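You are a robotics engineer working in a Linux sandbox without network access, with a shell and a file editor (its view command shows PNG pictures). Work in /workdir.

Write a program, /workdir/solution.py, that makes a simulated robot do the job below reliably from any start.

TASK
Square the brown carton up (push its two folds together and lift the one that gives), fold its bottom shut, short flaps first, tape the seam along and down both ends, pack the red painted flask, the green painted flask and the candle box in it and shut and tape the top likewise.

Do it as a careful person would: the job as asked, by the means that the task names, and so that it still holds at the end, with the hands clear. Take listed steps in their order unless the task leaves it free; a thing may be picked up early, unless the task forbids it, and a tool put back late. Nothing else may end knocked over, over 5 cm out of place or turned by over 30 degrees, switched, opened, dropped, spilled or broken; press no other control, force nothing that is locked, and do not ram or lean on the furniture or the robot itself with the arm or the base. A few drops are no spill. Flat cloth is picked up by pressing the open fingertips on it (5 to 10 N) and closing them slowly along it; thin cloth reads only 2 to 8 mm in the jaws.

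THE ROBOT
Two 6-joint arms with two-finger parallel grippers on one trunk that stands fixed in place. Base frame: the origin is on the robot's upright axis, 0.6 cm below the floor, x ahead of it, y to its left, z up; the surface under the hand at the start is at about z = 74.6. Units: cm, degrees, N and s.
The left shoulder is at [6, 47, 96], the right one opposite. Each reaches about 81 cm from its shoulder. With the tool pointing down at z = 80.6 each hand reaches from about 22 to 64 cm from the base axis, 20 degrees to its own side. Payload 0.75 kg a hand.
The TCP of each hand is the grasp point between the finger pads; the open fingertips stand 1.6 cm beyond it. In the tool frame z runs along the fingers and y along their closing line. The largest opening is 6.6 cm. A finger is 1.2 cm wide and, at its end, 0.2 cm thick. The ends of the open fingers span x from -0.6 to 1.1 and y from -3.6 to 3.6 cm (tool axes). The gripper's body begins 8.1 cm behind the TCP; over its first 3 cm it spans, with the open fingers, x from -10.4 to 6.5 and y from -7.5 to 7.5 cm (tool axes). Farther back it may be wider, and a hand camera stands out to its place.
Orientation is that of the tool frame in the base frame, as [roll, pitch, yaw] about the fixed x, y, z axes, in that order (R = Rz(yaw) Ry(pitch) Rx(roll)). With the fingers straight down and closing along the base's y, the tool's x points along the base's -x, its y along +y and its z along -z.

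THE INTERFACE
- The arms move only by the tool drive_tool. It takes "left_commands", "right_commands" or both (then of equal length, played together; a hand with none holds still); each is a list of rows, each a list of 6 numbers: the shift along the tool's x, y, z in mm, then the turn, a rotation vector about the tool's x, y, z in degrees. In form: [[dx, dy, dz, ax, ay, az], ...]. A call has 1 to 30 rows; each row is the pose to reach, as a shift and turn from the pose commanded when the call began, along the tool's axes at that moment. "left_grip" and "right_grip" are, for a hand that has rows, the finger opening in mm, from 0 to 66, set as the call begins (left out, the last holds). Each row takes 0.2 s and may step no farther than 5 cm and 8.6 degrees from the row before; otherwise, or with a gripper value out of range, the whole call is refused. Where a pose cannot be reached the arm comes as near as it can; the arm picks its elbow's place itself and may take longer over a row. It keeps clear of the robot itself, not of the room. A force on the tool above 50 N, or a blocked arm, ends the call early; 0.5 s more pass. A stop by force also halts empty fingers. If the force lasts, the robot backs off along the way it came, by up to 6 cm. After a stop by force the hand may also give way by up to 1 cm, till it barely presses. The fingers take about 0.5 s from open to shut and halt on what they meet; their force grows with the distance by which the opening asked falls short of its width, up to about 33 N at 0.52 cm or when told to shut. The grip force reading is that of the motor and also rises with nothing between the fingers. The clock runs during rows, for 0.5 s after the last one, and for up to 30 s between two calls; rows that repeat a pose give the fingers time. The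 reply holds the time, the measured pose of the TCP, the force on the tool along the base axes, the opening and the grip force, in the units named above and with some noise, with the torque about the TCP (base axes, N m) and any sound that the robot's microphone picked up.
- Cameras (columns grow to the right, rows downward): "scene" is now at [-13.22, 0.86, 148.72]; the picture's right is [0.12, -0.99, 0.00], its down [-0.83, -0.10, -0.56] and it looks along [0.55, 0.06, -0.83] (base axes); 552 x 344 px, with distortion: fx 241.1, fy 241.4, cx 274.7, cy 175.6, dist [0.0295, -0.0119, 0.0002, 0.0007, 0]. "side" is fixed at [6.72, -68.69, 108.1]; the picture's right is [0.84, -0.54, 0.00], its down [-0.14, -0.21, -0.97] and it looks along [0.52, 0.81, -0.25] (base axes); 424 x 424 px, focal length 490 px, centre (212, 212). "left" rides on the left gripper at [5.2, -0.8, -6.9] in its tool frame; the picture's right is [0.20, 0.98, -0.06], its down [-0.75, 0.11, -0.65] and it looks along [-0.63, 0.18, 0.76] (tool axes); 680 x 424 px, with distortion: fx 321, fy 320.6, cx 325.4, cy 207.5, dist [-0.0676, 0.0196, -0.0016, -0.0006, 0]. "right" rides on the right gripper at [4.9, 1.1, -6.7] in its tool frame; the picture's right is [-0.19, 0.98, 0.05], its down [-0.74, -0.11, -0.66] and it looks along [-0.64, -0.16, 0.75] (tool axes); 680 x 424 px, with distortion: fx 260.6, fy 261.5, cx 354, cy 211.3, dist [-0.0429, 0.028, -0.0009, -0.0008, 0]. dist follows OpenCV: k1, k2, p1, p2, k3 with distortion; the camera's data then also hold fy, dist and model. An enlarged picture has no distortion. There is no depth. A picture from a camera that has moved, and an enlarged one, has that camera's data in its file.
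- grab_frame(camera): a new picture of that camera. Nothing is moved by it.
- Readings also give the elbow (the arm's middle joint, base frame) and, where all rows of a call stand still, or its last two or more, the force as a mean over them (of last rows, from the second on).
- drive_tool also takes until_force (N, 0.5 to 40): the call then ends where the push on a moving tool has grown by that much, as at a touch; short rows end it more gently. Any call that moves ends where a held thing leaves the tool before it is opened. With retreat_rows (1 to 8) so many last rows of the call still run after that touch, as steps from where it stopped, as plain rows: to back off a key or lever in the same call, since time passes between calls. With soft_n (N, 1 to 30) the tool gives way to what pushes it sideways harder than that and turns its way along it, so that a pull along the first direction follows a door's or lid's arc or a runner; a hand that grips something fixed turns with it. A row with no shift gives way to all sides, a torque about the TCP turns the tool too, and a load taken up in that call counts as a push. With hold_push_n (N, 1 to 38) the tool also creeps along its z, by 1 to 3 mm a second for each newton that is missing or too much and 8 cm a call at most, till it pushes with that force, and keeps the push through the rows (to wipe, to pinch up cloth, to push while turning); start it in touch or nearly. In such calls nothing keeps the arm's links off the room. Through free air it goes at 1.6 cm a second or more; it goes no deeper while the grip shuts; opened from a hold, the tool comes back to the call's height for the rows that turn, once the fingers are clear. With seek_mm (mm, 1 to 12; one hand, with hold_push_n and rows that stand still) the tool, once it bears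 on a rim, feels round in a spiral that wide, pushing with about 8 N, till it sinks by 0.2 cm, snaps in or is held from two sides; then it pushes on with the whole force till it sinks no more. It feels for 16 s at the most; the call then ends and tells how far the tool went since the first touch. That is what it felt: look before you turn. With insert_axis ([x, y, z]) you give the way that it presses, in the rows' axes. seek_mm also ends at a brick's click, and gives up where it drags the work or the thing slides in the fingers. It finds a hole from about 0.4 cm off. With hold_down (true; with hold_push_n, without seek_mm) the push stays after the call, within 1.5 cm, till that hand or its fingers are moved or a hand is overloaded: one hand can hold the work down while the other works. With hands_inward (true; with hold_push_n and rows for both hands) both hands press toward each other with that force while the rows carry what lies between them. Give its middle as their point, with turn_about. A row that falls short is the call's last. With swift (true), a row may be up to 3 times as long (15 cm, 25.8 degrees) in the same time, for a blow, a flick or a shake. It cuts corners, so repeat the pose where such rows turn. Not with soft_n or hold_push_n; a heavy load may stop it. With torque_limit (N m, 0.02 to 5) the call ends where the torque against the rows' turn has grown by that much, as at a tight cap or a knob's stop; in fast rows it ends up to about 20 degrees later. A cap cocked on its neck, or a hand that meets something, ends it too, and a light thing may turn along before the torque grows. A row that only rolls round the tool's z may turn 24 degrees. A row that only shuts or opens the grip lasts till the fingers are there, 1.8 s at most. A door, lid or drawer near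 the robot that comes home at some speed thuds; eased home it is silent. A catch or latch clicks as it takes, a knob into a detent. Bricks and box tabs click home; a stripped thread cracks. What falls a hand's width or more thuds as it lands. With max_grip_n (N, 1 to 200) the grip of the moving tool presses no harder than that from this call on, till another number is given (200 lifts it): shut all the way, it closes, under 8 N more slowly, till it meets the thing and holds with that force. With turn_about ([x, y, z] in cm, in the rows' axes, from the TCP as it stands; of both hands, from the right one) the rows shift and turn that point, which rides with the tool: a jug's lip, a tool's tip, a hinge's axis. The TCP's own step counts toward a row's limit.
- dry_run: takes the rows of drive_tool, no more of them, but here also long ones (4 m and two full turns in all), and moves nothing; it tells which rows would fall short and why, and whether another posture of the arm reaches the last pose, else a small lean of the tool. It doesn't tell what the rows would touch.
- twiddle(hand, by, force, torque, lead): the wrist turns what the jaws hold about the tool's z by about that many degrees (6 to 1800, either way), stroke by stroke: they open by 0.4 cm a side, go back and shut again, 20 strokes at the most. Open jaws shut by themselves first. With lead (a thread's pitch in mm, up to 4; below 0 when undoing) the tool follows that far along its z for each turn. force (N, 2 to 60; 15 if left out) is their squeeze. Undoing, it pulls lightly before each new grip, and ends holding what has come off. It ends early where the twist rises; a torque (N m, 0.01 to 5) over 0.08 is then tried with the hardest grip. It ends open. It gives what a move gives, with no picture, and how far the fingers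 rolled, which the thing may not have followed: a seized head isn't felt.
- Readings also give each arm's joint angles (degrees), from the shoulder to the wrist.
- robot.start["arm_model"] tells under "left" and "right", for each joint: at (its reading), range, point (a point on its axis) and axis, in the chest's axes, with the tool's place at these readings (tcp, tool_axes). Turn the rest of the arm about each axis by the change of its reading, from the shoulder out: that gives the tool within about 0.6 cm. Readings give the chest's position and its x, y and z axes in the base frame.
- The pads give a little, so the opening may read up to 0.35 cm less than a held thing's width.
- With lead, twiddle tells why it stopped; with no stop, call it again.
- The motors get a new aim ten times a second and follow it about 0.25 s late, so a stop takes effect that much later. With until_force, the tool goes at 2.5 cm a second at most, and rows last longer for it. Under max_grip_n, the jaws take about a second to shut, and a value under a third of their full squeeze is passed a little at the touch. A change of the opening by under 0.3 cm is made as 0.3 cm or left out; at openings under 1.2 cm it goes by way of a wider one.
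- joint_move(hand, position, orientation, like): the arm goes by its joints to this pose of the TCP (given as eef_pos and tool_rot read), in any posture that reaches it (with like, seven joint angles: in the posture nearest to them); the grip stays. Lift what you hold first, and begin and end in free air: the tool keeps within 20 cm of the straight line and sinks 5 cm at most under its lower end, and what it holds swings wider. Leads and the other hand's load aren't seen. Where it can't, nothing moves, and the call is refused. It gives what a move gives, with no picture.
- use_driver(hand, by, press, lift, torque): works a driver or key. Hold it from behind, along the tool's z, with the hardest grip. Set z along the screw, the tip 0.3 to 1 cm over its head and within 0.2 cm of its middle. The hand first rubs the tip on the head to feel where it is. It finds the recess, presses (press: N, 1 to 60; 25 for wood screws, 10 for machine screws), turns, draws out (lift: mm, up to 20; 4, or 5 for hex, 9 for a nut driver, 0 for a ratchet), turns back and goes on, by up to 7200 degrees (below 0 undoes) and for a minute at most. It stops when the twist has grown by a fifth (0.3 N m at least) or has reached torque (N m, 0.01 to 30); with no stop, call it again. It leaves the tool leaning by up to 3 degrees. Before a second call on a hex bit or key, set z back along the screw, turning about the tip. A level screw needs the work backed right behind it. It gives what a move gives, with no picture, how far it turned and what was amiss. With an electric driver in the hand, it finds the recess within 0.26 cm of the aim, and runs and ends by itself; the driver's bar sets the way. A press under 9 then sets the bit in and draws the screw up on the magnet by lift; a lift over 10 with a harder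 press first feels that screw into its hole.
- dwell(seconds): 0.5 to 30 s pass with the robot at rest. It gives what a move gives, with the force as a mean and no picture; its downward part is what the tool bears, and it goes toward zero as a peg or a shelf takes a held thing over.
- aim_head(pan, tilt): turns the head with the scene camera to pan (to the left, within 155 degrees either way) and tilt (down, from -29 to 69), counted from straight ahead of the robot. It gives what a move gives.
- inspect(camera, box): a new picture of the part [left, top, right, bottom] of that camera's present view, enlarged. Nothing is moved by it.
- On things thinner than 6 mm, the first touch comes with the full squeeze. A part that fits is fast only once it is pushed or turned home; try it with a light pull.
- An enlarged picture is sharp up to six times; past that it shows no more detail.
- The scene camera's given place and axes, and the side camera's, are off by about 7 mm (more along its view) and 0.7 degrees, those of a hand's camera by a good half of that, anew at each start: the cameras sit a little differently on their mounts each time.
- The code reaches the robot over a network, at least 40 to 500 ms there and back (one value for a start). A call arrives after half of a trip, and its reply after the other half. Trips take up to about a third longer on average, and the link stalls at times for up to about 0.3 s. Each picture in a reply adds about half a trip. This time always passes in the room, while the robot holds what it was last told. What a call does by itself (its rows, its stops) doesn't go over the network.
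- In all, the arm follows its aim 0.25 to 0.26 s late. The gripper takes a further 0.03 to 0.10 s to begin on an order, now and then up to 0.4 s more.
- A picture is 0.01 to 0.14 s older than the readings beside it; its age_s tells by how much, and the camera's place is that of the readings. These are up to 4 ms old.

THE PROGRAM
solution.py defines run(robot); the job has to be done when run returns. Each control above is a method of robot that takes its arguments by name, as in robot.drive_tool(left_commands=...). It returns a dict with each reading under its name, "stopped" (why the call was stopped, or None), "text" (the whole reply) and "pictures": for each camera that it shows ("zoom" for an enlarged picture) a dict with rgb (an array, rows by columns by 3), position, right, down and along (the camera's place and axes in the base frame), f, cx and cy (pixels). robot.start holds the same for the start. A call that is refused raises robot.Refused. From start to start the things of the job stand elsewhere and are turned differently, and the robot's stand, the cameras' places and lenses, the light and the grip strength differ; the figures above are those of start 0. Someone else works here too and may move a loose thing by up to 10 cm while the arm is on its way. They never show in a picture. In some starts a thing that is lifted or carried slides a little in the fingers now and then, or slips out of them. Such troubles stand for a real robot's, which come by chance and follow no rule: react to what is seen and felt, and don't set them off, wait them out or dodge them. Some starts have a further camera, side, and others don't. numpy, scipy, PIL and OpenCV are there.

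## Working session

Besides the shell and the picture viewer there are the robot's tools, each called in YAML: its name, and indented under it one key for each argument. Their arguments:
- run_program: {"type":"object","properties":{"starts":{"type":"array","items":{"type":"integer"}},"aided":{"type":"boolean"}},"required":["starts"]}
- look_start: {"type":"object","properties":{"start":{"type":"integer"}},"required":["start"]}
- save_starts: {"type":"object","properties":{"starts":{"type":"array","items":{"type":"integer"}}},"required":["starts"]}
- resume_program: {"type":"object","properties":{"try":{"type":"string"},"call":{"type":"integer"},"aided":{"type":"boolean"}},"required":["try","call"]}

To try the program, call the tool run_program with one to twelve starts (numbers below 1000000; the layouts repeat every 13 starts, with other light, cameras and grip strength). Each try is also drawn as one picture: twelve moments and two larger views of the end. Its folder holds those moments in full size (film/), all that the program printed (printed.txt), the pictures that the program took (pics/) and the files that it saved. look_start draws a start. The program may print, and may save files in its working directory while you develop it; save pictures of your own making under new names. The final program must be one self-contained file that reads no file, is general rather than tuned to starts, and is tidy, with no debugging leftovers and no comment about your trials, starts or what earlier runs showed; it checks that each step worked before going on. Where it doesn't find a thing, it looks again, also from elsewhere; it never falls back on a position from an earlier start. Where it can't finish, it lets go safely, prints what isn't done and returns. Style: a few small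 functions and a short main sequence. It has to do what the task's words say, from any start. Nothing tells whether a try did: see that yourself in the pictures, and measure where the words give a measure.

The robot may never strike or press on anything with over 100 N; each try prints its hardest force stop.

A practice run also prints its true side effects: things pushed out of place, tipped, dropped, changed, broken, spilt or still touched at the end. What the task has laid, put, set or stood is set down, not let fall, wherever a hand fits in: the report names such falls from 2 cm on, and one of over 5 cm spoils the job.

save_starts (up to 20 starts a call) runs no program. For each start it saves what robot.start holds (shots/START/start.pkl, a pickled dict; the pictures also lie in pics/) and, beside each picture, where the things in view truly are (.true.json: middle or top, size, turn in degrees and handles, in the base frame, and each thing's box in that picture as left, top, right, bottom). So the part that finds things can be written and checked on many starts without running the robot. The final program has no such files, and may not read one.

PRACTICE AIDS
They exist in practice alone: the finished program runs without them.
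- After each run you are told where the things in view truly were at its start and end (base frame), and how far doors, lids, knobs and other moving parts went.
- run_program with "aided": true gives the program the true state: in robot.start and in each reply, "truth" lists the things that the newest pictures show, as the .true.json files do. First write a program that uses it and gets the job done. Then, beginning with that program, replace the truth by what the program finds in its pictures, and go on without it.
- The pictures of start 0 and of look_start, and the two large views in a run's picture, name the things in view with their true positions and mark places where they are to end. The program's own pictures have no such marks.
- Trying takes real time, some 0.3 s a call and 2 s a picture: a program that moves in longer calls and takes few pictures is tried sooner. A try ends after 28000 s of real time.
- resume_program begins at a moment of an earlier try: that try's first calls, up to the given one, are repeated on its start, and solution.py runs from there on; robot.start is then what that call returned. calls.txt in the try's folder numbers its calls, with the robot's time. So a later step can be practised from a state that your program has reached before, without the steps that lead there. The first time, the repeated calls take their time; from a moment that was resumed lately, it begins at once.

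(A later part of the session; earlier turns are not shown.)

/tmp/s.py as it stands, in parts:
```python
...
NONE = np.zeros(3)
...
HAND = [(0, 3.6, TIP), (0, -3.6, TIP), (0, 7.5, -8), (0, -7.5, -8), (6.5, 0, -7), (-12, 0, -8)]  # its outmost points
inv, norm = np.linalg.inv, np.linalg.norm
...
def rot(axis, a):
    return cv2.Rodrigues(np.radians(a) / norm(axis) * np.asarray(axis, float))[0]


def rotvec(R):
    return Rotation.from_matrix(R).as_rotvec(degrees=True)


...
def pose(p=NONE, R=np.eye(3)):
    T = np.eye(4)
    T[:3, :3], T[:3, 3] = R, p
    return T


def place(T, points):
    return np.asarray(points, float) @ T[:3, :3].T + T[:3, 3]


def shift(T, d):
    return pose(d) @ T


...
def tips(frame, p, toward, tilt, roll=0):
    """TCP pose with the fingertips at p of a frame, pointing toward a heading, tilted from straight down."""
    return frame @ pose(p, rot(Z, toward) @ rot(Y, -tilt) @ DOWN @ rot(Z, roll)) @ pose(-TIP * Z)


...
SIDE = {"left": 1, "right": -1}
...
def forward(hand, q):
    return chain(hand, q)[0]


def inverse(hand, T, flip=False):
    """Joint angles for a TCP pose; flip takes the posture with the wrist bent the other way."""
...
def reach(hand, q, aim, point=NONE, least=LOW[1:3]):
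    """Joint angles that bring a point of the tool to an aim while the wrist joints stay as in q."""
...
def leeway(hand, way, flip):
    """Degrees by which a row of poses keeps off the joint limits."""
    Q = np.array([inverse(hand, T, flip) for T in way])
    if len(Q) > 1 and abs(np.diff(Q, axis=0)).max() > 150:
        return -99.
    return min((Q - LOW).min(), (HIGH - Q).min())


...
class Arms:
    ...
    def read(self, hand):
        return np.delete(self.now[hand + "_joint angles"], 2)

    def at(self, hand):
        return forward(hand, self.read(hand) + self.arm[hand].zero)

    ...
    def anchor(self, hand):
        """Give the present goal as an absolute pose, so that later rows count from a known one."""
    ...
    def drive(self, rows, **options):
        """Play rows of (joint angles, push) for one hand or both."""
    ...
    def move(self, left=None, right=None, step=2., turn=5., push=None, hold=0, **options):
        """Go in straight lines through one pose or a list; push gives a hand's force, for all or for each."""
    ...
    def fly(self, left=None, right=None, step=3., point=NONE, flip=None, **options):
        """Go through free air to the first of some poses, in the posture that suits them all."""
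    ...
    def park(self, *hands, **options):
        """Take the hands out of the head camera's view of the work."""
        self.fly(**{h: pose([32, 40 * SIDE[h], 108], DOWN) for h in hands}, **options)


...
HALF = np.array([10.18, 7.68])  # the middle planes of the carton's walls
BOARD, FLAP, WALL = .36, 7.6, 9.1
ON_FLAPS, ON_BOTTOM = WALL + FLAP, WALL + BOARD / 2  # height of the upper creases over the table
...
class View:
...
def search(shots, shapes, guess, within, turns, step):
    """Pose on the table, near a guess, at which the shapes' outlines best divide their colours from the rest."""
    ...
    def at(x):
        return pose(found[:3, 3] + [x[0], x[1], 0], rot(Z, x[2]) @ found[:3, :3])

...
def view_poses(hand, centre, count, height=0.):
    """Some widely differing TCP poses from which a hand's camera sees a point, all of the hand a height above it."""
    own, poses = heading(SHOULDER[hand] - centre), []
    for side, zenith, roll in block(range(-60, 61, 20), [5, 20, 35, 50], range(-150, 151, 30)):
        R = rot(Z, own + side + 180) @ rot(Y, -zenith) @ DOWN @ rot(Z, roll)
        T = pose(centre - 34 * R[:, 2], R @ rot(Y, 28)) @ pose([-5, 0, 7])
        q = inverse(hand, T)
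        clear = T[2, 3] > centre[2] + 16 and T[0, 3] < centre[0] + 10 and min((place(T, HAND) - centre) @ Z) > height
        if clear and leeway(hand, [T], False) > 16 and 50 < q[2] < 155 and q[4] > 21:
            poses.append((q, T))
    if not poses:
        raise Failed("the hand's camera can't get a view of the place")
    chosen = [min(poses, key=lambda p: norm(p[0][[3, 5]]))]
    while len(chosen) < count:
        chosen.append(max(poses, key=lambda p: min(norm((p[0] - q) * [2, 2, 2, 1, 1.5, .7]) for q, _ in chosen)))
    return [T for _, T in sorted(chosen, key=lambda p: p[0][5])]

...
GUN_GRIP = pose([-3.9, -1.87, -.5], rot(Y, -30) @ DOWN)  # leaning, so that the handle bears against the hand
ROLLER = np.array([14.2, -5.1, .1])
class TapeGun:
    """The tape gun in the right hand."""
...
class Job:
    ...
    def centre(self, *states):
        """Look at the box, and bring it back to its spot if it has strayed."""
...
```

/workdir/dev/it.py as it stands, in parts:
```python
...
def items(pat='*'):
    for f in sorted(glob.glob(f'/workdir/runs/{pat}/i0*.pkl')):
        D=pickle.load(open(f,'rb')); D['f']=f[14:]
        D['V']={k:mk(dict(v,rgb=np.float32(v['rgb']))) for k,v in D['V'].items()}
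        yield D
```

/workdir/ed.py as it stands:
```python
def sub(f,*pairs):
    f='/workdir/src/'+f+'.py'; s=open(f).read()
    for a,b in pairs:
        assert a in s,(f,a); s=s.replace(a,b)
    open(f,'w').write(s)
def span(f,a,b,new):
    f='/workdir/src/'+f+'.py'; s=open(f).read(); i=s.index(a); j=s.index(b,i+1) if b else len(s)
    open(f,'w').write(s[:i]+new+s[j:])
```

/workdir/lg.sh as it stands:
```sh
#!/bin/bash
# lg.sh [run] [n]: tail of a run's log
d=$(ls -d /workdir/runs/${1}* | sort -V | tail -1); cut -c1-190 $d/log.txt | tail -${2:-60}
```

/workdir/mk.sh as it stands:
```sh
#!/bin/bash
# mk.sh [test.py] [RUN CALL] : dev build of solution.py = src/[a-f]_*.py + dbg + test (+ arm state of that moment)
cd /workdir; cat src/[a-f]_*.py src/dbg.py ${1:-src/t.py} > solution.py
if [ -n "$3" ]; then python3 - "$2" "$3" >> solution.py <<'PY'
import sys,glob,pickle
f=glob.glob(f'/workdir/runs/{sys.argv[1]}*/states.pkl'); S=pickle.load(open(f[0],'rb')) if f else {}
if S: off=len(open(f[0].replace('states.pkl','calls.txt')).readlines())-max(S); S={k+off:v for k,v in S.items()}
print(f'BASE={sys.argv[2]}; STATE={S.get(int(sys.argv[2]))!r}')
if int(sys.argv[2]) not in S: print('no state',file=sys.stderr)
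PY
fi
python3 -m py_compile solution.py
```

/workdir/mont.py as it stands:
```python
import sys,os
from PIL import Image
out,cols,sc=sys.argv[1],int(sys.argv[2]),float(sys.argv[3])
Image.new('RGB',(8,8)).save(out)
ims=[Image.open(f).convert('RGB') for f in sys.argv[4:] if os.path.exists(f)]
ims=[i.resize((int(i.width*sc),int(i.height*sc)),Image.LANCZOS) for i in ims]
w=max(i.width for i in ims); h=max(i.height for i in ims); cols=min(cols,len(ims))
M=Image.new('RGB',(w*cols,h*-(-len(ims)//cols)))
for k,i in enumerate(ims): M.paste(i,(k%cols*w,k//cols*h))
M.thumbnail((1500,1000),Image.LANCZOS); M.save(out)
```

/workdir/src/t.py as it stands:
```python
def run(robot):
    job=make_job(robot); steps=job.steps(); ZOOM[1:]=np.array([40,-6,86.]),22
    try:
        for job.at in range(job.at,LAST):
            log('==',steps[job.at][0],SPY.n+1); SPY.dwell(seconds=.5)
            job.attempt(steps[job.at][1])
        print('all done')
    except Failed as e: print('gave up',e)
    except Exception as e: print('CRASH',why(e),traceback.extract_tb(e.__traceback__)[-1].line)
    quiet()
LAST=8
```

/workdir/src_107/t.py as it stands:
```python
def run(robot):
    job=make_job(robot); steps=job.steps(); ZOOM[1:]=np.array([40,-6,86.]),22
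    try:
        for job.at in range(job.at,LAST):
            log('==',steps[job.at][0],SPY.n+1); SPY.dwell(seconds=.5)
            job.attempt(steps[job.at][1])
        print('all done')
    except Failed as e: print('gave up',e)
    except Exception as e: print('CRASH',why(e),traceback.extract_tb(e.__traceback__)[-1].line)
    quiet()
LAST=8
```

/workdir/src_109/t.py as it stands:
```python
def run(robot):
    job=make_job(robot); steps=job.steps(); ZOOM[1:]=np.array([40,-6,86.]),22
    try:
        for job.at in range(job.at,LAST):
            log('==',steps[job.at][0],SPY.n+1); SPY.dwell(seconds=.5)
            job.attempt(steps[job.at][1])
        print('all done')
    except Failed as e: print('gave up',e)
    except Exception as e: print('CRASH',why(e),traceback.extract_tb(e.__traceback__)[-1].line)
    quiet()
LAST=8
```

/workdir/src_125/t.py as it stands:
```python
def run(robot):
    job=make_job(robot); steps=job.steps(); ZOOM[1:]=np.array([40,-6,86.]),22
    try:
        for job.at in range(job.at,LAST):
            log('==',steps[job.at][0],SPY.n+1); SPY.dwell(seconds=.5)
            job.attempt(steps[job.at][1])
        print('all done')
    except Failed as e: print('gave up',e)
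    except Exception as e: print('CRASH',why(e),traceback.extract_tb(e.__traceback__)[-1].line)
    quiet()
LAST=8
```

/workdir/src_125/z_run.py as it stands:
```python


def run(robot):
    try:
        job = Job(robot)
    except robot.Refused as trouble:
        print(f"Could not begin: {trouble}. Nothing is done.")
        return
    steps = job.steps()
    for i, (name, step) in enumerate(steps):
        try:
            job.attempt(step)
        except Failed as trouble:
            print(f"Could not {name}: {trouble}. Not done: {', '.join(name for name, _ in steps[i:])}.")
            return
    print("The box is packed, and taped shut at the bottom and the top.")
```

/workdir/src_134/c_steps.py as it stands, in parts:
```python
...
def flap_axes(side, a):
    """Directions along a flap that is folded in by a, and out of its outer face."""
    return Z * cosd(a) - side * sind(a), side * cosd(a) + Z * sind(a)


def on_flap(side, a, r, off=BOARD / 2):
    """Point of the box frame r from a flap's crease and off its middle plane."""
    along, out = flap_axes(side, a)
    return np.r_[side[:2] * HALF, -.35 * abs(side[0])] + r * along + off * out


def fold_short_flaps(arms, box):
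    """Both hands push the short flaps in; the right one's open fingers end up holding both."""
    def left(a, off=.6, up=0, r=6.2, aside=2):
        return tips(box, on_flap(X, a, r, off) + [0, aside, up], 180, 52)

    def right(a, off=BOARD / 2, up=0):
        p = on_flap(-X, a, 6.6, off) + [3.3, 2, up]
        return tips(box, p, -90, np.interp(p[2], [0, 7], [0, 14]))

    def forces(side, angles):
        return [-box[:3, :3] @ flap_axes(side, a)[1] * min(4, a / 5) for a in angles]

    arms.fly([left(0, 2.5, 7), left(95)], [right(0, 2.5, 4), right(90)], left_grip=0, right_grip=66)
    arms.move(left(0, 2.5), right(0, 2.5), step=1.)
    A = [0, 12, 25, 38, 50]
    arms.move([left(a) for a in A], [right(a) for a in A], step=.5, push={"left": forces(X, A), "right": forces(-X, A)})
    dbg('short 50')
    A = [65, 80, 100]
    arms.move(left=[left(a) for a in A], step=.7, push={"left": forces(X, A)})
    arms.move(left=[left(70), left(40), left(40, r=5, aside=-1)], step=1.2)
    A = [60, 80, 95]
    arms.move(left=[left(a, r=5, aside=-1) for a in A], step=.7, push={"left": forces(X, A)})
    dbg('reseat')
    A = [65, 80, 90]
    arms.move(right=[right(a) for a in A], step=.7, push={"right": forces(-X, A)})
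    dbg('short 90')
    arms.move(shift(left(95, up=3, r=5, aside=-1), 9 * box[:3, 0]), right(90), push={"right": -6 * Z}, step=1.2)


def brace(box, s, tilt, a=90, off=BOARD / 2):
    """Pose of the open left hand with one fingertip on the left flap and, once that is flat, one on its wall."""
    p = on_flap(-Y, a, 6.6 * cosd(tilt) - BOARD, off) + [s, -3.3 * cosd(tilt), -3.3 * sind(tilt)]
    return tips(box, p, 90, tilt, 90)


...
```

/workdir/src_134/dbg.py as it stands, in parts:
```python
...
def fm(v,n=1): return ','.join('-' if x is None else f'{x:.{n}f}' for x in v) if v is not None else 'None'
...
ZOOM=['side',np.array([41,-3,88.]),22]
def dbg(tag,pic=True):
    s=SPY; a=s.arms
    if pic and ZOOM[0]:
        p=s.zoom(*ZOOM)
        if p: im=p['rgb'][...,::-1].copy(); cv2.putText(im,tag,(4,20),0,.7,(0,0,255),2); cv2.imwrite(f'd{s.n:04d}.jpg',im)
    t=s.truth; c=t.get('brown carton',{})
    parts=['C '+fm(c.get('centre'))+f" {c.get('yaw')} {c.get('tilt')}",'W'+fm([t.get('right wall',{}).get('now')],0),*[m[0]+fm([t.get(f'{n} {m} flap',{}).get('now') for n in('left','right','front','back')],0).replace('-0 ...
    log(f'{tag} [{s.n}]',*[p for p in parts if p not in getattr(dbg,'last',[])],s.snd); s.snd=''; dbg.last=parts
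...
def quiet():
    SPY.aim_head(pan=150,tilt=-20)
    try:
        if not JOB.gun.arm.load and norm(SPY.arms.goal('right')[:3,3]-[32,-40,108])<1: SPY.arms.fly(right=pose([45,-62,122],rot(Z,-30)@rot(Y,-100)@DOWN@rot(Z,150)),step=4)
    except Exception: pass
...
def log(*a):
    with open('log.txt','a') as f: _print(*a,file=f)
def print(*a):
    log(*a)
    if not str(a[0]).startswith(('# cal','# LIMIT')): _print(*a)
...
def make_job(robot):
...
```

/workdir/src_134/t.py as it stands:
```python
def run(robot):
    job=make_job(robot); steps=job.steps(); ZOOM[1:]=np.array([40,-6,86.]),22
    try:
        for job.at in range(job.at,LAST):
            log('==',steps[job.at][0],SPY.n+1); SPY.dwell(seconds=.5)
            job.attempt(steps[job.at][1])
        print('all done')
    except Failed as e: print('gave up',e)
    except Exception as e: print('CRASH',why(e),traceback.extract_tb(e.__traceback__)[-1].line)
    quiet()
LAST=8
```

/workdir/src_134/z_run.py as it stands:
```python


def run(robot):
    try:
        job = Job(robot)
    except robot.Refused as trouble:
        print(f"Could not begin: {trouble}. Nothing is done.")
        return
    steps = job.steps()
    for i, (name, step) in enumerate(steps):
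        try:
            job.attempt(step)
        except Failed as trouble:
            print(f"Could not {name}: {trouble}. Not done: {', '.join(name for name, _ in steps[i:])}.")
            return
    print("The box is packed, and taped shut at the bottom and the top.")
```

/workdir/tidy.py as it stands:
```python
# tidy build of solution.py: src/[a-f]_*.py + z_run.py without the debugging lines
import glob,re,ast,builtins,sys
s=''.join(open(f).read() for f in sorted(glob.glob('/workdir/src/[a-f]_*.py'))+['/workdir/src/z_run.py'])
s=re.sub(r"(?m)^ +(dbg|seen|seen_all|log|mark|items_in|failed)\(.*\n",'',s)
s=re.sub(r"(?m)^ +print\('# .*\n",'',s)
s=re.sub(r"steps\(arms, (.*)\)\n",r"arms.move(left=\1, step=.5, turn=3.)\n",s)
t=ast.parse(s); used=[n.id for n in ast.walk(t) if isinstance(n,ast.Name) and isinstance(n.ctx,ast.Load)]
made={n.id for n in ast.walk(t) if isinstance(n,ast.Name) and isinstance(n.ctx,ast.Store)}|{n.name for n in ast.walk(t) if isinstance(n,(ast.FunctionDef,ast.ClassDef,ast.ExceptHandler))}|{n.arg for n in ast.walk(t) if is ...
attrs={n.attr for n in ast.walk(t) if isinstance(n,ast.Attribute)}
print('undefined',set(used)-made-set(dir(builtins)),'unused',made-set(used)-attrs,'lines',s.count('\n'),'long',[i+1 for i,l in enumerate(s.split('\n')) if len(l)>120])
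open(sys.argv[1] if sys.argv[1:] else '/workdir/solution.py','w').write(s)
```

resume_program:
  try: "139_start138"
  call: 124
  aided: true

```text
start 138: the program ran to its end; ended at 315 s after 32 calls; force stops 0; side effects: carton left bottom is still touched; carton right bottom is still touched; carton back bottom is still touched; carton front bottom is still touched; picture: runs/140_start138/film.png
truly, at the start (base frame, cm): brown carton middle [47.0, -7.4, 74.0], turned -95.0 degrees; red painted flask middle [42.3, 24.7, 76.0], turned 86.0 degrees; brown carton inside top [43.0, -7.0, 81.7], turned -95.0 degrees; green painted flask middle [50.5, 26.2, 76.0], turned -99.0 degrees; candle box middle [59.6, 25.7, 75.9], turned 111.0 degrees; order tray middle [51.3, 25.8, 74.7], turned -90.0 degrees; brown carton left bottom flap middle [39.2, -4.2, 74.7], turned to 0.0 degrees (shut 90.0, open 0.0); brown carton front bottom flap middle [38.6, -6.7, 74.0], turned to 0.0 degrees (shut 90.0, open 0.0); brown carton back bottom flap middle [37.4, -21.6, 74.9], turned to 0.0 degrees (shut 90.0, open 0.0); brown carton right bottom flap middle [37.5, -24.1, 74.3], turned to -0.0 degrees (shut 90.0, open 0.0); brown carton left wall middle [47.2, -4.9, 74.7], turned to 2.0 degrees (shut 90.0, open 0.0); brown carton back wall middle [45.7, -22.3, 74.9], turned to 178.0 degrees (shut 90.0, open 0.0); brown carton right wall middle [45.5, -24.8, 74.3], turned to 2.0 degrees (shut 90.0, open 0.0); brown carton left top flap middle [55.2, -5.6, 74.7], turned to 0.0 degrees (shut 90.0, open 0.0); brown carton front top flap middle [55.3, -8.1, 74.0], turned to 0.0 degrees (shut 90.0, open 0.0); brown carton back top flap middle [54.1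, -23.0, 74.9], turned to 0.0 degrees (shut 90.0, open 0.0)
truly, at the end (base frame, cm): brown carton middle [43.1, 5.4, 86.0], turned 155.0 degrees; red painted flask middle [42.3, 24.7, 76.0], turned 86.0 degrees; brown carton inside top [39.8, -1.5, 90.0], turned 155.0 degrees; green painted flask middle [50.5, 26.2, 76.0], turned -99.0 degrees; candle box middle [59.6, 25.7, 75.9], turned 111.0 degrees; brown carton right bottom flap middle [33.9, 1.2, 90.7], turned to 82.5 degrees (shut 90.0, open 0.0); brown carton left bottom flap middle [47.2, -5.0, 93.5], turned to 29.0 degrees (shut 90.0, open 0.0); brown carton back bottom flap middle [36.3, -8.3, 94.4], turned to 1.0 degrees (shut 90.0, open 0.0); brown carton front bottom flap middle [43.1, 5.4, 94.4], turned to -0.6 degrees (shut 90.0, open 0.0); brown carton back wall middle [36.3, -8.4, 86.0], turned to 90.9 degrees (shut 90.0, open 0.0); brown carton right wall middle [30.5, 2.9, 86.0], turned to 89.1 degrees (shut 90.0, open 0.0); brown carton left wall middle [48.8, -5.9, 86.0], turned to 89.1 degrees (shut 90.0, open 0.0); brown carton right top flap middle [30.5, 2.9, 78.0], turned to 0.0 degrees (shut 90.0, open 0.0); brown carton back top flap middle [36.3, -8.3, 77.6], turned to 1.2 degrees (shut 90.0, open 0.0); brown carton front top flap middle [43.0, 5.4, 77.6], turned to 0.9 degrees (shut 90.0, open 0.0); brown carton left top flap middle [48.9, -5.9, 78.0], turned to -0.0 degrees (shut 90.0, open 0.0)
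truly, parts that move: brown carton left bottom flap turns from 90 (shut) to 0 (open) degrees: 0 at the start, 0 to 48.9 on the way, 29 at the end; brown carton front bottom flap turns from 90 (shut) to 0 (open) degrees: 0 at the start, -0.6 to 0.4 on the way, -0.6 at the end; brown carton back bottom flap turns from 90 (shut) to 0 (open) degrees: 0 at the start, -11.5 to 1 on the way, 1 at the end; brown carton right bottom flap turns from 90 (shut) to 0 (open) degrees: -0 at the start, -0 to 105.8 on the way, 82.5 at the end; brown carton left wall turns from 90 (shut) to 0 (open) degrees: 2 at the start, 2 to 135 on the way, 89.1 at the end; brown carton back wall turns from 90 (shut) to 0 (open) degrees: 178 at the start, 45 to 178 on the way, 90.9 at the end; brown carton right wall turns from 90 (shut) to 0 (open) degrees: 2 at the start, 2 to 135 on the way, 89.1 at the end; brown carton left top flap turns from 90 (shut) to 0 (open) degrees: 0 at the start, 0 to 0 on the way, -0 at the end
```

```bash
cd /workdir && ./lg.sh 140 20; python3 mont.py /tmp/a.png 4 .7 $(ls runs/140_start138/d0???.jpg | head -12)
```

```text
# box [129] 41.7,-4.9,90.8 147 (91,-1,2,-0) s0.90
short 50 [133] C 46.6,1.1,86.0 146.0 90 W89 b48,46,0,0 t0,0,1,0 l-0.3,-0.2,-0.2 r0.2,-0.2,-0.3  
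l65 [135] b49,64,0,0 l-0.3,-0.3,-0.2 
l80 [137] C 46.5,1.2,86.0 146.0 90 W87 b49,84,0,0 l-0.2,-0.2,-0.3 r0.1,-0.0,-0.3 
l100 [139] C 44.5,2.6,86.0 150.0 90 W92 b46,106,0,0 l-0.4,-0.1,-0.5 r-0.3,0.3,-0.3 
back [141] C 42.7,2.9,86.0 155.0 90 b41,85,0,0 l-0.2,-0.2,0.2 r-0.3,0.3,-0.4 
back [143] C 41.8,3.5,86.0 154.0 90 W91 b30,70,0,0 l-0.0,-0.0,-0.1 r-0.5,0.5,-0.4 
back [145] C 41.7,3.7,86.0 154.0 90 b27,57,0,0 l0.1,0.0,-0.0 r-0.7,0.6,-0.5 
back [147] C 41.6,3.8,86.0 153.0 90 b26,54,0,0 l0.1,0.0,-0.3 
back [149] C 42.6,5.9,86.0 150.0 90 b25,59,0,0 l-0.0,-0.2,0.1 r-0.8,0.6,-0.5 
l60 [151] C 43.0,6.0,86.0 151.0 90 b25,73,0,0 l0.2,0.1,-0.5 
l80 [153] C 43.0,5.6,86.0 154.0 90 W90 b28,81,0,0 l-0.1,-0.3,0.0 r-0.6,0.5,-0.5 
l95 [155] C 43.1,5.4,86.0 155.0 90 W89 b29,82,-1,1 t0,0,1,1 l-0.3,-0.6,1.1 r-0.5,0.4,-0.5 
```

View /tmp/a.png

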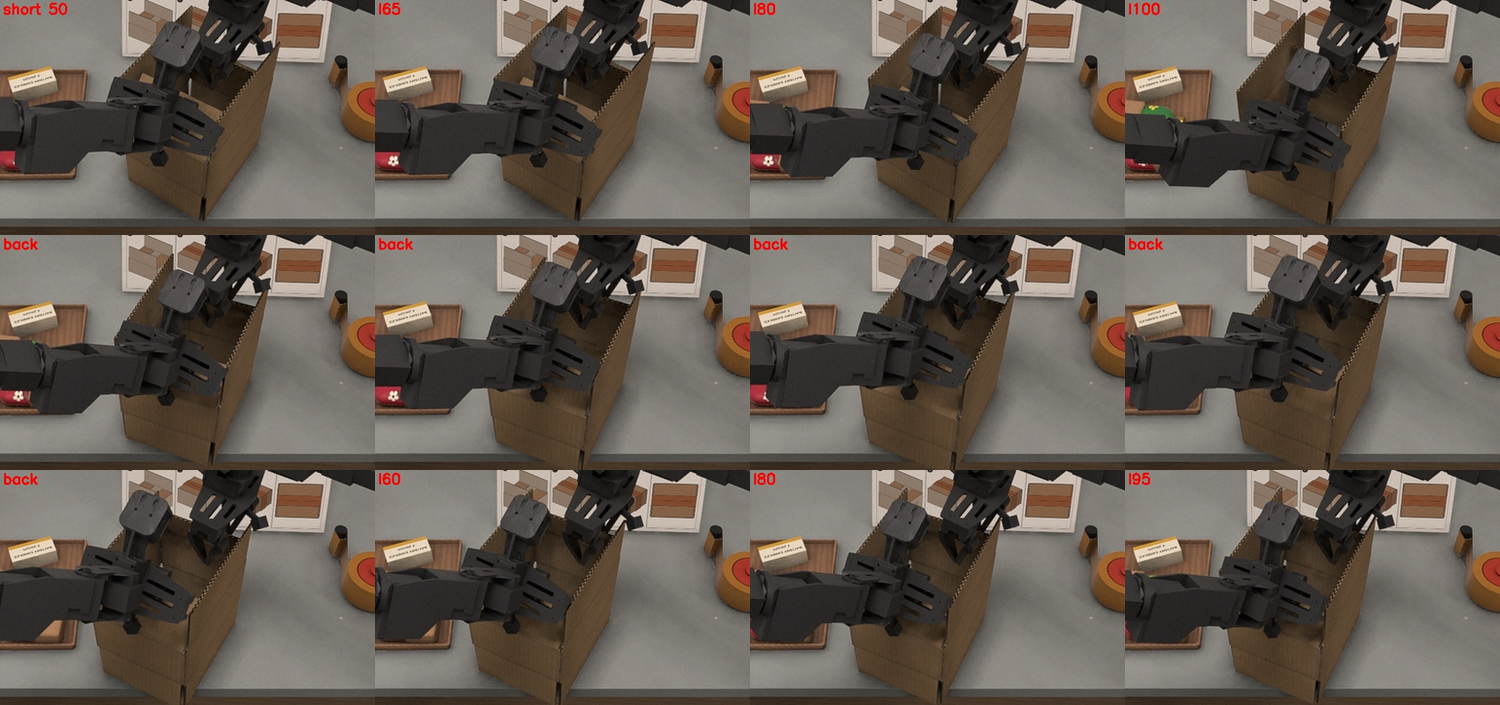

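```bash
cd /workdir && cat ed.py && python3 - <<'E'
exec(open('ed.py').read())
span('c_steps','def fold_short_flaps','def brace','''def fold_short_flaps(arms, box):
    """Both hands push the short flaps in, against each other; the right one's open fingers end up holding both."""
    def left(a, off=.6, up=0, r=5., aside=-1):
        return tips(box, on_flap(X, a, r, off) + [0, aside, up], 180, 52)

    def right(a, off=BOARD / 2, up=0):
        p = on_flap(-X, a, 6.6, off) + [3.3, 2, up]
        return tips(box, p, -90, np.interp(p[2], [0, 7], [0, 14]))

    def bend(left, near, far):
        push = {hand: [-box[:3, :3] @ flap_axes(side, a)[1] * min(4, a / 5) for a in angles]
                for hand, side, angles in (("left", X, near), ("right", -X, far))}
        arms.move([*map(left, near)], [*map(right, far)], step=.5, push=push)

    opposite = partial(left, r=6.2, aside=2)
    arms.fly([opposite(0, 2.5, 7), left(90)], [right(0, 2.5, 4), right(90)], left_grip=0, right_grip=66)
    arms.move(opposite(0, 2.5), right(0, 2.5), step=1.)
    bend(opposite, [0, 12, 25, 38, 50], [0, 12, 25, 38, 50])
    dbg('short 50')
    arms.move([opposite(30), opposite(10), left(10), left(20)], [right(a) for a in (30, 10, 10, 20)], step=.8)
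    dbg('reseat')
    bend(left, [35, 48, 65, 80, 85, 85, 85], [35, 50, 50, 52, 65, 80, 90])
    dbg('short 90')
    arms.move(shift(left(90, up=3), 9 * box[:3, 0]), right(90), push={"right": -6 * Z}, step=1.2)


''')
E
grep -n "def brace" -B6 src/c_steps.py; ./mk.sh src/t.py 139 124
```

```text
def sub(f,*pairs):
    f='/workdir/src/'+f+'.py'; s=open(f).read()
    for a,b in pairs:
        assert a in s,(f,a); s=s.replace(a,b)
    open(f,'w').write(s)
def span(f,a,b,new):
    f='/workdir/src/'+f+'.py'; s=open(f).read(); i=s.index(a); j=s.index(b,i+1) if b else len(s)
    open(f,'w').write(s[:i]+new+s[j:])
38-    dbg('reseat')
39-    bend(left, [35, 48, 65, 80, 85, 85, 85], [35, 50, 50, 52, 65, 80, 90])
40-    dbg('short 90')
41-    arms.move(shift(left(90, up=3), 9 * box[:3, 0]), right(90), push={"right": -6 * Z}, step=1.2)
42-
43-
44:def brace(box, s, tilt, a=90, off=BOARD / 2):
```

```bash
cd /workdir && cat > /tmp/q.py <<'E'
import sys,glob,re; sys.path.insert(0,'/tmp')
from s import *
C={}
for f in glob.glob('/workdir/runs/1[0-3]?_*/log.txt')+glob.glob('/workdir/runs/9?_*/log.txt'):
    m=re.search(r'^# carton \[\d{1,2}\] ([-\d.,]+)',open(f).read(),re.M)
    if m: C[f.split('start')[1].split('/')[0]]=np.array(eval(m[1]))
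C['147']=np.array([37.1,-13.4,74.3]);C['137']=np.array([37.5,-8,73.8])
for k,c in sorted(C.items(),key=lambda kv:kv[1][0])[:12]:
  out=[]
  for h in SIDE:
    P=np.vstack([place(T,HAND+[(0,0,-20)]) for T in view_poses(h,c,10)])
    d=np.hypot(np.maximum(P[:,0]-6,0),np.maximum(P[:,2]-84,0)); out.append((P[d.argmin()].round().tolist(),round(d.min(),1)))
  print(k,c,*out)
E
python3 /tmp/q.py
```

```text
20 [35.6 -8.6 75.2] ([10.0, 7.0, 90.0], np.float64(7.4)) ([8.0, -13.0, 90.0], np.float64(6.0))
147 [ 37.1 -13.4  74.3] ([12.0, 3.0, 89.0], np.float64(7.8)) ([8.0, -22.0, 89.0], np.float64(5.9))
137 [37.5 -8.  73.8] ([8.0, -2.0, 89.0], np.float64(5.3)) ([9.0, 1.0, 89.0], np.float64(5.7))
134 [ 38.6 -13.3  75.2] ([9.0, -8.0, 90.0], np.float64(7.0)) ([10.0, -21.0, 90.0], np.float64(7.3))
107 [41.4 -7.5 74.1] ([14.0, 6.0, 89.0], np.float64(9.9)) ([11.0, -6.0, 89.0], np.float64(7.5))
114 [ 41.6 -13.4  74.2] ([15.0, -6.0, 89.0], np.float64(10.2)) ([14.0, -13.0, 89.0], np.float64(9.3))
116 [ 42.6 -12.3  75.2] ([16.0, -5.0, 90.0], np.float64(11.4)) ([15.0, -12.0, 90.0], np.float64(10.6))
22 [ 42.9 -10.4  75.2] ([16.0, -4.0, 90.0], np.float64(11.6)) ([16.0, -5.0, 90.0], np.float64(11.4))
24 [43.4 -9.2 75.2] ([16.0, 4.0, 90.0], np.float64(12.1)) ([16.0, -10.0, 90.0], np.float64(11.3))
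115 [43.5 -9.7 75.2] ([14.0, -7.0, 90.0], np.float64(9.8)) ([16.0, -10.0, 90.0], np.float64(11.4))
106 [45.4 -9.9 75.2] ([18.0, -4.0, 90.0], np.float64(13.6)) ([18.0, -10.0, 90.0], np.float64(13.1))
125 [ 46.5 -15.1  75.2] ([19.0, -9.0, 93.0], np.float64(15.5)) ([19.0, -12.0, 90.0], np.float64(14.2))
```

resume_program:
  try: "139_start138"
  call: 124
  aided: true

```text
start 138: the program ran to its end; ended at 1050 s after 376 calls; force stops 0; side effects: none; picture: runs/141_start138/film.png
truly, at the start (base frame, cm): brown carton middle [47.0, -7.4, 74.0], turned -95.0 degrees; red painted flask middle [42.3, 24.7, 76.0], turned 86.0 degrees; brown carton inside top [43.0, -7.0, 81.7], turned -95.0 degrees; green painted flask middle [50.5, 26.2, 76.0], turned -99.0 degrees; candle box middle [59.6, 25.7, 75.9], turned 111.0 degrees; order tray middle [51.3, 25.8, 74.7], turned -90.0 degrees; brown carton left bottom flap middle [39.2, -4.2, 74.7], turned to 0.0 degrees (shut 90.0, open 0.0); brown carton front bottom flap middle [38.6, -6.7, 74.0], turned to 0.0 degrees (shut 90.0, open 0.0); brown carton back bottom flap middle [37.4, -21.6, 74.9], turned to 0.0 degrees (shut 90.0, open 0.0); brown carton right bottom flap middle [37.5, -24.1, 74.3], turned to -0.0 degrees (shut 90.0, open 0.0); brown carton left wall middle [47.2, -4.9, 74.7], turned to 2.0 degrees (shut 90.0, open 0.0); brown carton back wall middle [45.7, -22.3, 74.9], turned to 178.0 degrees (shut 90.0, open 0.0); brown carton right wall middle [45.5, -24.8, 74.3], turned to 2.0 degrees (shut 90.0, open 0.0); brown carton left top flap middle [55.2, -5.6, 74.7], turned to 0.0 degrees (shut 90.0, open 0.0); brown carton front top flap middle [55.3, -8.1, 74.0],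 turned to 0.0 degrees (shut 90.0, open 0.0); brown carton back top flap middle [54.1, -23.0, 74.9], turned to 0.0 degrees (shut 90.0, open 0.0)
truly, at the end (base frame, cm): brown carton middle [45.6, 3.3, 78.6], turned -31.0 degrees; red painted flask middle [47.2, -6.1, 76.2], turned 61.0 degrees; green painted flask middle [41.1, -2.8, 76.2], turned -126.0 degrees; candle box middle [43.5, -4.5, 79.5], turned 57.0 degrees; order tray middle [50.6, 25.8, 74.7], turned -91.0 degrees
truly, parts that move: brown carton left bottom flap turns from 90 (shut) to 0 (open) degrees: 0 at the start, 0 to 91.2 on the way, 89.7 at the end; brown carton front bottom flap turns from 90 (shut) to 0 (open) degrees: 0 at the start, -1.5 to 90.3 on the way, 90 at the end; brown carton back bottom flap turns from 90 (shut) to 0 (open) degrees: 0 at the start, -1.5 to 90.3 on the way, 90 at the end; brown carton right bottom flap turns from 90 (shut) to 0 (open) degrees: -0 at the start, -0 to 91 on the way, 89.7 at the end; brown carton left wall turns from 90 (shut) to 0 (open) degrees: 2 at the start, 2 to 89.7 on the way, 87.4 at the end; brown carton back wall turns from 90 (shut) to 0 (open) degrees: 178 at the start, 90.3 to 178 on the way, 92.6 at the end; brown carton right wall turns from 90 (shut) to 0 (open) degrees: 2 at the start, 2 to 89.7 on the way, 87.4 at the end; brown carton left top flap turns from 90 (shut) to 0 (open) degrees: 0 at the start, -1.5 to 92.5 on the way, 90 at the end
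all done
```

```bash
cd /workdir && grep -E '^(short|reseat|long|left flap|both|straddle|FAILED|cut|# box)' runs/141_start138/log.txt | sed 's/\.0 90//' | cut -c1-125
```

```text
# box [130] 41.7,-4.9,90.8 147 (91,-1,2,-0) s0.90
short 50 [135] C 46.7,1.0,86.0 146 W88 b49,45,0,0 t0,0,1,0 l-0.3,-0.2,-0.2 r0.2,-0.2,-0.3  
reseat [137] C 46.8,1.2,86.0 146 b23,20,0,0 l0.0,-0.1,-0.1 r0.1,-0.1,-0.2 
short 90 [139] C 47.4,0.6,86.0 144 W87 b89,89,-2,-2 l0.1,-0.2,-0.2 r0.4,-0.3,-0.1 
long 1 [145] C 47.3,0.5,86.0 145 b91,91,62,-2 t0,0,0,0 l0.1,0.0,-0.2 r0.5,-0.5,-0.4 
left flap [150] C 47.1,0.6,86.0 145 b91,91,30,-2 l-0.0,-0.1,0.2 r0.3,-0.3,-0.4 
long 1 flat [156] C 47.1,0.5,86.0 146 b91,91,90,-2 l0.1,0.0,-0.3 r0.4,-0.4,-0.4 
both flat [162] C 46.9,0.1,86.0 146 b90,90,90,90 t0,0,-4,4 l-0.2,-0.4,-0.2 r-0.1,0.0,0.1 
straddle [168] C 47.1,0.5,86.0 146 t0,0,0,0 l-0.3,-0.1,0.0 
# box [172] 42.2,-5.6,90.8 147 (94,90,93,90) s0.93
cut [221] C 47.2,0.5,86.0 147 l-0.1,-0.3,0.1 r0.1,0.1,0.2 slip 1.3,0.2,-0.4 -6 g2.26  snap
# box [231] 42.3,-5.7,90.8 147 (93,90,93,90) s0.85
# box [238] 42.3,-5.7,90.8 147 (93,90,93,90) s0.86
# box [256] 41.8,-3.2,90.8 149 (88,90,90,90) s0.64
# box [260] 41.9,-3.1,83.3 148 (88,-1,2,2) s0.92
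# box [274] 42.0,-3.4,83.3 148 (88,-51,1,1) s0.95
# box [316] 41.6,-3.3,83.3 148 (88,-51,1,1) s0.95
# box [356] 41.3,-3.0,83.3 147 (88,-51,1,1) s0.95
# box [394] 41.3,-3.0,83.3 147 (88,-51,1,1) s0.94
short 50 [398] C 45.6,3.6,78.6 -33 t48,49,0,-51 l-0.2,-0.1,-0.3 r0.1,-0.3,-0.3 
reseat [400] C 45.7,3.7,78.6 -33 t22,23,0,-51 l-0.0,-0.1,-0.1 r0.1,-0.1,-0.2 
short 90 [402] C 45.8,3.7,78.6 -33 t92,92,0,-51 l0.1,-0.0,-0.4 r0.1,-0.3,-0.5 
long 1 [408] C 45.9,3.5,78.6 -33 t92,93,63,-51 l0.4,0.2,-0.2 r0.2,-0.4,-0.6 
left flap [413] C 45.7,3.6,78.6 -32 t92,93,30,-51 l-0.1,0.3,-0.0 r0.1,-0.4,-0.5 
long 1 flat [419] C 45.5,3.6,78.6 -32 t92,93,90,-51 l0.1,0.2,-0.2 r-0.1,-0.3,-0.6 
both flat [426] C 45.4,3.5,78.6 -31 t90,90,90,90 l-0.0,0.0,-0.2 r0.1,0.0,0.0 
straddle [432] l-0.3,-0.1,0.0 r0.2,0.0,-0.0 
# box [436] 41.4,-3.1,83.3 149 (89,90,90,90) s0.88
cut [483] C 45.6,3.3,78.6 -31 l0.1,0.1,0.1 r0.1,0.0,-0.0 slip 0.5,0.7,-0.4 -1 g2.18  snap
# box [493] 41.5,-3.3,83.3 149 (88,86,90,90) s0.76
```

```bash
cd /workdir && python3 - <<'E'
exec(open('ed.py').read())
sub('c_steps',('[35, 48, 65, 80, 85, 85, 85]','[35, 48, 65, 80, 86, 90, 90]'))
sub('b_vision',('''        q = inverse(hand, T)
        clear = T[2, 3] > centre[2] + 16 and T[0, 3] < centre[0] + 10 and min((place(T, HAND) - centre) @ Z) > height
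        if clear and leeway(hand, [T], False) > 16 and 50 < q[2] < 155 and q[4] > 21:
''','''        q, (x, _, z) = inverse(hand, T), place(T, HAND).T
        off_work = T[2, 3] > centre[2] + 16 and T[0, 3] < centre[0] + 10 and min(z) > centre[2] + height
        off_body = all((x > 13) | (z > 91))
        if off_work and off_body and leeway(hand, [T], False) > 16 and 50 < q[2] < 155 and q[4] > 21:
'''))
E
python3 tidy.py /tmp/s.py; cat > /tmp/q.py <<'E'
import sys,glob,re; sys.path.insert(0,'/tmp')
from s import *
np.set_printoptions(precision=1,suppress=True)
class G: grip=GUN_GRIP
end, top = HALF[0] + BOARD / 2 + 1.2, BOARD / 2 + 1.2
for h,y in ((73+ON_FLAPS,-4.5),(74.9+ON_FLAPS,-4.5),(73+ON_BOTTOM,-3.3),(74.9+ON_BOTTOM,-3.3)):
  for sw in 0,-8,8:
    G.grip=GUN_GRIP@pose(R=rot(Y,sw))
    box=pose([41,y,h],rot(Z,146)); at=partial(TapeGun.at,G,box)
    q=inverse('right',at(end+2,-4,60),True); q2=inverse('right',at(end+6,top+6,45),True)
    pt=place(inv(G.grip),ROLLER); q3=reach('right',q,place(box,[end+6,0,top+6]),pt)
    g=forward('right',q3)@inv(G.grip); 
    print(h,sw,q,q2,q3,rotvec(box[:3,:3].T@g[:3,:3]@np.c_[-Z,-X,Y].T), inverse('right',at(end+6,top+6,60),True))
E
python3 /tmp/q.py
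```

```text
undefined set() unused {'run', '_', '__init__'} lines 1470 long []
89.7 0 [ 95.2  36.4  81.5  92.3 -62.1  50.8] [ 94.1  25.8  66.4 112.4 -61.6  31.8] [ 98.8  22.7  82.   92.3 -62.1  50.8] [-10.8  51.1  -2. ] [ 98.6  34.6  61.9 103.  -68.3  27.8]
89.7 -8 [ 95.8  40.   72.3 101.4 -68.8  42.1] [ 94.5  31.5  53.9 119.  -72.   23.7] [ 99.4  26.2  72.9 101.4 -68.8  42.1] [-10.7  51.   -2. ] [ 99.   41.2  47.9 108.5 -78.   19.6]
89.7 8 [ 94.1  33.8  89.2  81.  -56.9  60.6] [ 93.3  21.8  76.3 103.2 -52.6  41.2] [ 97.7  20.2  89.7  81.  -56.9  60.6] [-10.9  51.4  -2. ] [ 97.7  29.8  72.5  95.4 -59.7  36.2]
91.60000000000001 0 [ 95.2  34.7  80.5  93.7 -62.2  47.8] [ 94.1  25.8  62.8 114.2 -63.   28.1] [ 98.8  21.6  80.   93.7 -62.2  47.8] [-11.1  50.8  -2.1] [ 98.6  34.2  58.9 104.3 -69.1  24.3]
91.60000000000001 -8 [ 95.8  38.6  71.2 102.4 -69.4  39.4] [ 94.5  32.1  49.2 120.1 -74.   20. ] [ 99.4  25.3  70.6 102.4 -69.4  39.4] [-11.1  50.7  -2.1] [ 99.   41.5  43.7 109.3 -79.3  15.8]
91.60000000000001 8 [ 94.1  31.9  88.4  82.7 -56.5  57.5] [ 93.3  21.3  73.3 105.7 -53.4  37.1] [ 97.7  18.8  87.9  82.7 -56.5  57.5] [-11.1  51.2  -2.1] [ 97.7  29.   70.1  97.3 -60.   32.6]
82.28 0 [ 95.   46.3  78.9  88.3 -61.9  59. ] [ 94.   30.7  72.7 106.2 -57.8  44. ] [ 98.6  30.9  83.1  88.3 -61.9  59. ] [-9.4 52.6 -1.2] [ 98.4  40.8  65.3  99.1 -66.2  38. ]
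82.28 -8 [ 95.7  49.4  70.   98.6 -67.5  49.5] [ 94.4  35.   62.1 115.1 -66.5  34.8] [ 99.2  33.9  74.4  98.6 -67.5  49.5] [-9.2 52.6 -1.2] [ 98.9  46.3  52.8 106.2 -74.9  29.3]
82.28 8 [ 94.   44.2  86.3  76.2 -58.3  69.4] [ 93.3  27.6  81.4  94.6 -50.8  55. ] [ 97.5  29.   90.3  76.2 -58.3  69.4] [-9.5 52.7 -1.3] [ 97.5  36.8  75.1  89.7 -59.   47.3]
84.18 0 [ 95.   44.1  78.9  89.5 -61.9  56.6] [ 94.   29.8  70.4 108.1 -58.7  40.5] [ 98.6  29.2  82.2  89.5 -61.9  56.6] [-9.7 52.3 -1.4] [ 98.4  39.6  63.6 100.3 -66.7  35. ]
84.18 -8 [ 95.7  47.4  69.8  99.4 -67.8  47.2] [ 94.4  34.5  59.2 116.4 -68.   31.5] [ 99.2  32.4  73.2  99.4 -67.8  47.2] [-9.6 52.2 -1.4] [ 98.9  45.6  50.4 107.  -75.7  26.3]
84.18 8 [ 94.   41.9  86.4  77.6 -57.8  66.9] [ 93.3  26.5  79.5  97.1 -51.1  51.1] [ 97.5  27.1  89.6  77.6 -57.8  66.9] [-9.8 52.4 -1.5] [ 97.5  35.4  73.8  91.3 -59.1  44.1]
```

```bash
cd /workdir && cat > src/t6.py <<'E'
def run(robot):
    job=make_job(robot); arms=job.arms; arm=arms.arm['right']; ZOOM[0]=None
    arm.command=lambda q: forward('right',q)
    mid=np.array([53.5,-20,135.1,58.3,0,1.2]); dq=np.array([-2.5,0,1,-2.7,3.1,-1.5])
    arms.park(*SIDE)
    for d in 0,.03,-.1,.2,-.3,.5,-.7,1,-1.3:
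        for sg in 1,-1:
            way=[mid+k*sg*dq+[0,0,0,0,d,0] for k in range(-4,5)]
            arm.goal=way[0]; arms.anchor('right')
            try: arms.drive({'right':[(q,NONE) for q in way[1:]]}); r='ok'
            except Failed: r=re.findall(r'\(row.*',arms.now['text'])
            print(d,sg,r,fm(arms.read('right')-way[-1],0))
    quiet()
E
./mk.sh src/t6.py
```

```text
(no output)
```

run_program:
  starts: [137]
  aided: true

```text
start 137: the program crashed; ended at 7 s after 6 calls; force stops 0; side effects: none; picture: runs/142_start137/film.png
truly, at the start (base frame, cm): brown carton middle [39.1, -0.7, 73.3], turned -103.0 degrees; red painted flask middle [29.8, 24.0, 75.2], turned 99.0 degrees; brown carton inside top [35.2, 0.2, 81.0], turned -103.0 degrees; green painted flask middle [37.6, 24.7, 75.2], turned -76.0 degrees; candle box middle [44.9, 27.3, 75.1], turned 88.0 degrees; brown carton back wall middle [35.8, -15.3, 74.2], turned to 178.0 degrees (shut 90.0, open 0.0); brown carton back bottom flap middle [27.7, -13.5, 74.2], turned to 0.0 degrees (shut 90.0, open 0.0); brown carton front bottom flap middle [30.9, 1.1, 73.3], turned to 0.0 degrees (shut 90.0, open 0.0); brown carton left wall middle [39.6, 1.8, 74.0], turned to 2.0 degrees (shut 90.0, open 0.0); brown carton left bottom flap middle [31.8, 3.5, 74.0], turned to 0.0 degrees (shut 90.0, open 0.0); brown carton right wall middle [35.3, -17.8, 73.6], turned to 2.0 degrees (shut 90.0, open 0.0); brown carton right bottom flap middle [27.5, -16.0, 73.6], turned to -0.0 degrees (shut 90.0, open 0.0); brown carton back top flap middle [44.0, -17.1, 74.2], turned to 0.0 degrees (shut 90.0, open 0.0); brown carton front top flap middle [47.3, -2.5, 73.3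], turned to 0.0 degrees (shut 90.0, open 0.0); brown carton left top flap middle [47.4, 0.0, 74.0], turned to 0.0 degrees (shut 90.0, open 0.0); brown carton right top flap middle [43.1, -19.5, 73.6], turned to -0.0 degrees (shut 90.0, open 0.0)
truly, at the end (base frame, cm): brown carton middle [39.1, -0.7, 73.3], turned -103.0 degrees; red painted flask middle [29.8, 24.0, 75.2], turned 99.0 degrees; brown carton inside top [35.2, 0.2, 81.0], turned -103.0 degrees; green painted flask middle [37.6, 24.7, 75.2], turned -76.0 degrees; candle box middle [44.9, 27.3, 75.1], turned 88.0 degrees; red tape gun middle [46.9, -36.2, 76.0], turned 32.0 degrees; order tray middle [37.8, 25.8, 73.9], turned -78.0 degrees; brown carton right wall middle [35.3, -17.8, 73.6], turned to 2.0 degrees (shut 90.0, open 0.0); brown carton right top flap middle [43.1, -19.5, 73.6], turned to -0.0 degrees (shut 90.0, open 0.0); brown carton back wall middle [35.8, -15.3, 74.2], turned to 178.0 degrees (shut 90.0, open 0.0); brown carton right bottom flap middle [27.5, -16.0, 73.6], turned to -0.0 degrees (shut 90.0, open 0.0); checked cloth middle [53.1, 54.8, 75.2], its own corners [[59.8, 55.4, 76.2], [59.7, 47.8, 73.3], [60.0, 49.8, 76.0], [47.5, 64.9, 73.2]], 22% lying open; brown carton back top flap middle [44.0, -17.1, 74.2], turned to 0.0 degrees (shut 90.0, open 0.0); brown carton back bottom flap middle [27.7, -13.5, 74.2], turned to 0.0 degrees (shut 90.0, open 0.0)
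truly, parts that move: brown carton back wall turns from 90 (shut) to 0 (open) degrees: 178 at the start, 178 to 178 on the way, 178 at the end; brown carton back bottom flap turns from 90 (shut) to 0 (open) degrees: 0 at the start, 0 to 0 on the way, 0 at the end; brown carton front bottom flap turns from 90 (shut) to 0 (open) degrees: 0 at the start, 0 to 0 on the way, 0 at the end; brown carton left wall turns from 90 (shut) to 0 (open) degrees: 2 at the start, 2 to 2 on the way, 2 at the end; brown carton left bottom flap turns from 90 (shut) to 0 (open) degrees: 0 at the start, 0 to 0 on the way, 0 at the end; brown carton right wall turns from 90 (shut) to 0 (open) degrees: 2 at the start, 2 to 2 on the way, 2 at the end; brown carton right bottom flap turns from 90 (shut) to 0 (open) degrees: -0 at the start, -0 to -0 on the way, -0 at the end; brown carton back top flap turns from 90 (shut) to 0 (open) degrees: 0 at the start, 0 to 0 on the way, 0 at the end
Traceback (most recent call last):
  File "solution.py", line 1670, in run
    arms.park(*SIDE)
    ~~~~~~~~~^^^^^^^
  File "solution.py", line 340, in park
    self.fly(**{h: pose([32, 40 * SIDE[h], 108], DOWN) for h in hands}, **options)
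    ~~~~~~~~^^^^^^^^^^^^^^^^^^^^^^^^^^^^^^^^^^^^^^^^^^^^^^^^^^^^^^^^^^^^^^^^^^^^^^
  File "solution.py", line 293, in fly
    self.drive(rows, **options)
    ~~~~~~~~~~^^^^^^^^^^^^^^^^^
  File "solution.py", line 1546, in drive
    return _drive(self,rows,**k)
  File "solution.py", line 245, in drive
    self.now = self.robot.drive_tool(**options)
               ~~~~~~~~~~~~~~~~~~~~~^^^^^^^^^^^
  File "solution.py", line 1525, in f
    STATES[s.n]=pickle.dumps(({h:vars(a) for h,a in s.arms.arm.items()},keep()))
                ~~~~~~~~~~~~^^^^^^^^^^^^^^^^^^^^^^^^^^^^^^^^^^^^^^^^^^^^^^^^^^^^
AttributeError: Can't get local object 'run.<locals>.<lambda>'
```

```bash
cd /workdir && sed -i "s/arm.command=lambda q: forward('right',q)/Arm.command=lambda s,q: forward(s.hand,q)/" src/t6.py && ./mk.sh src/t6.py
```

```text
(no output)
```

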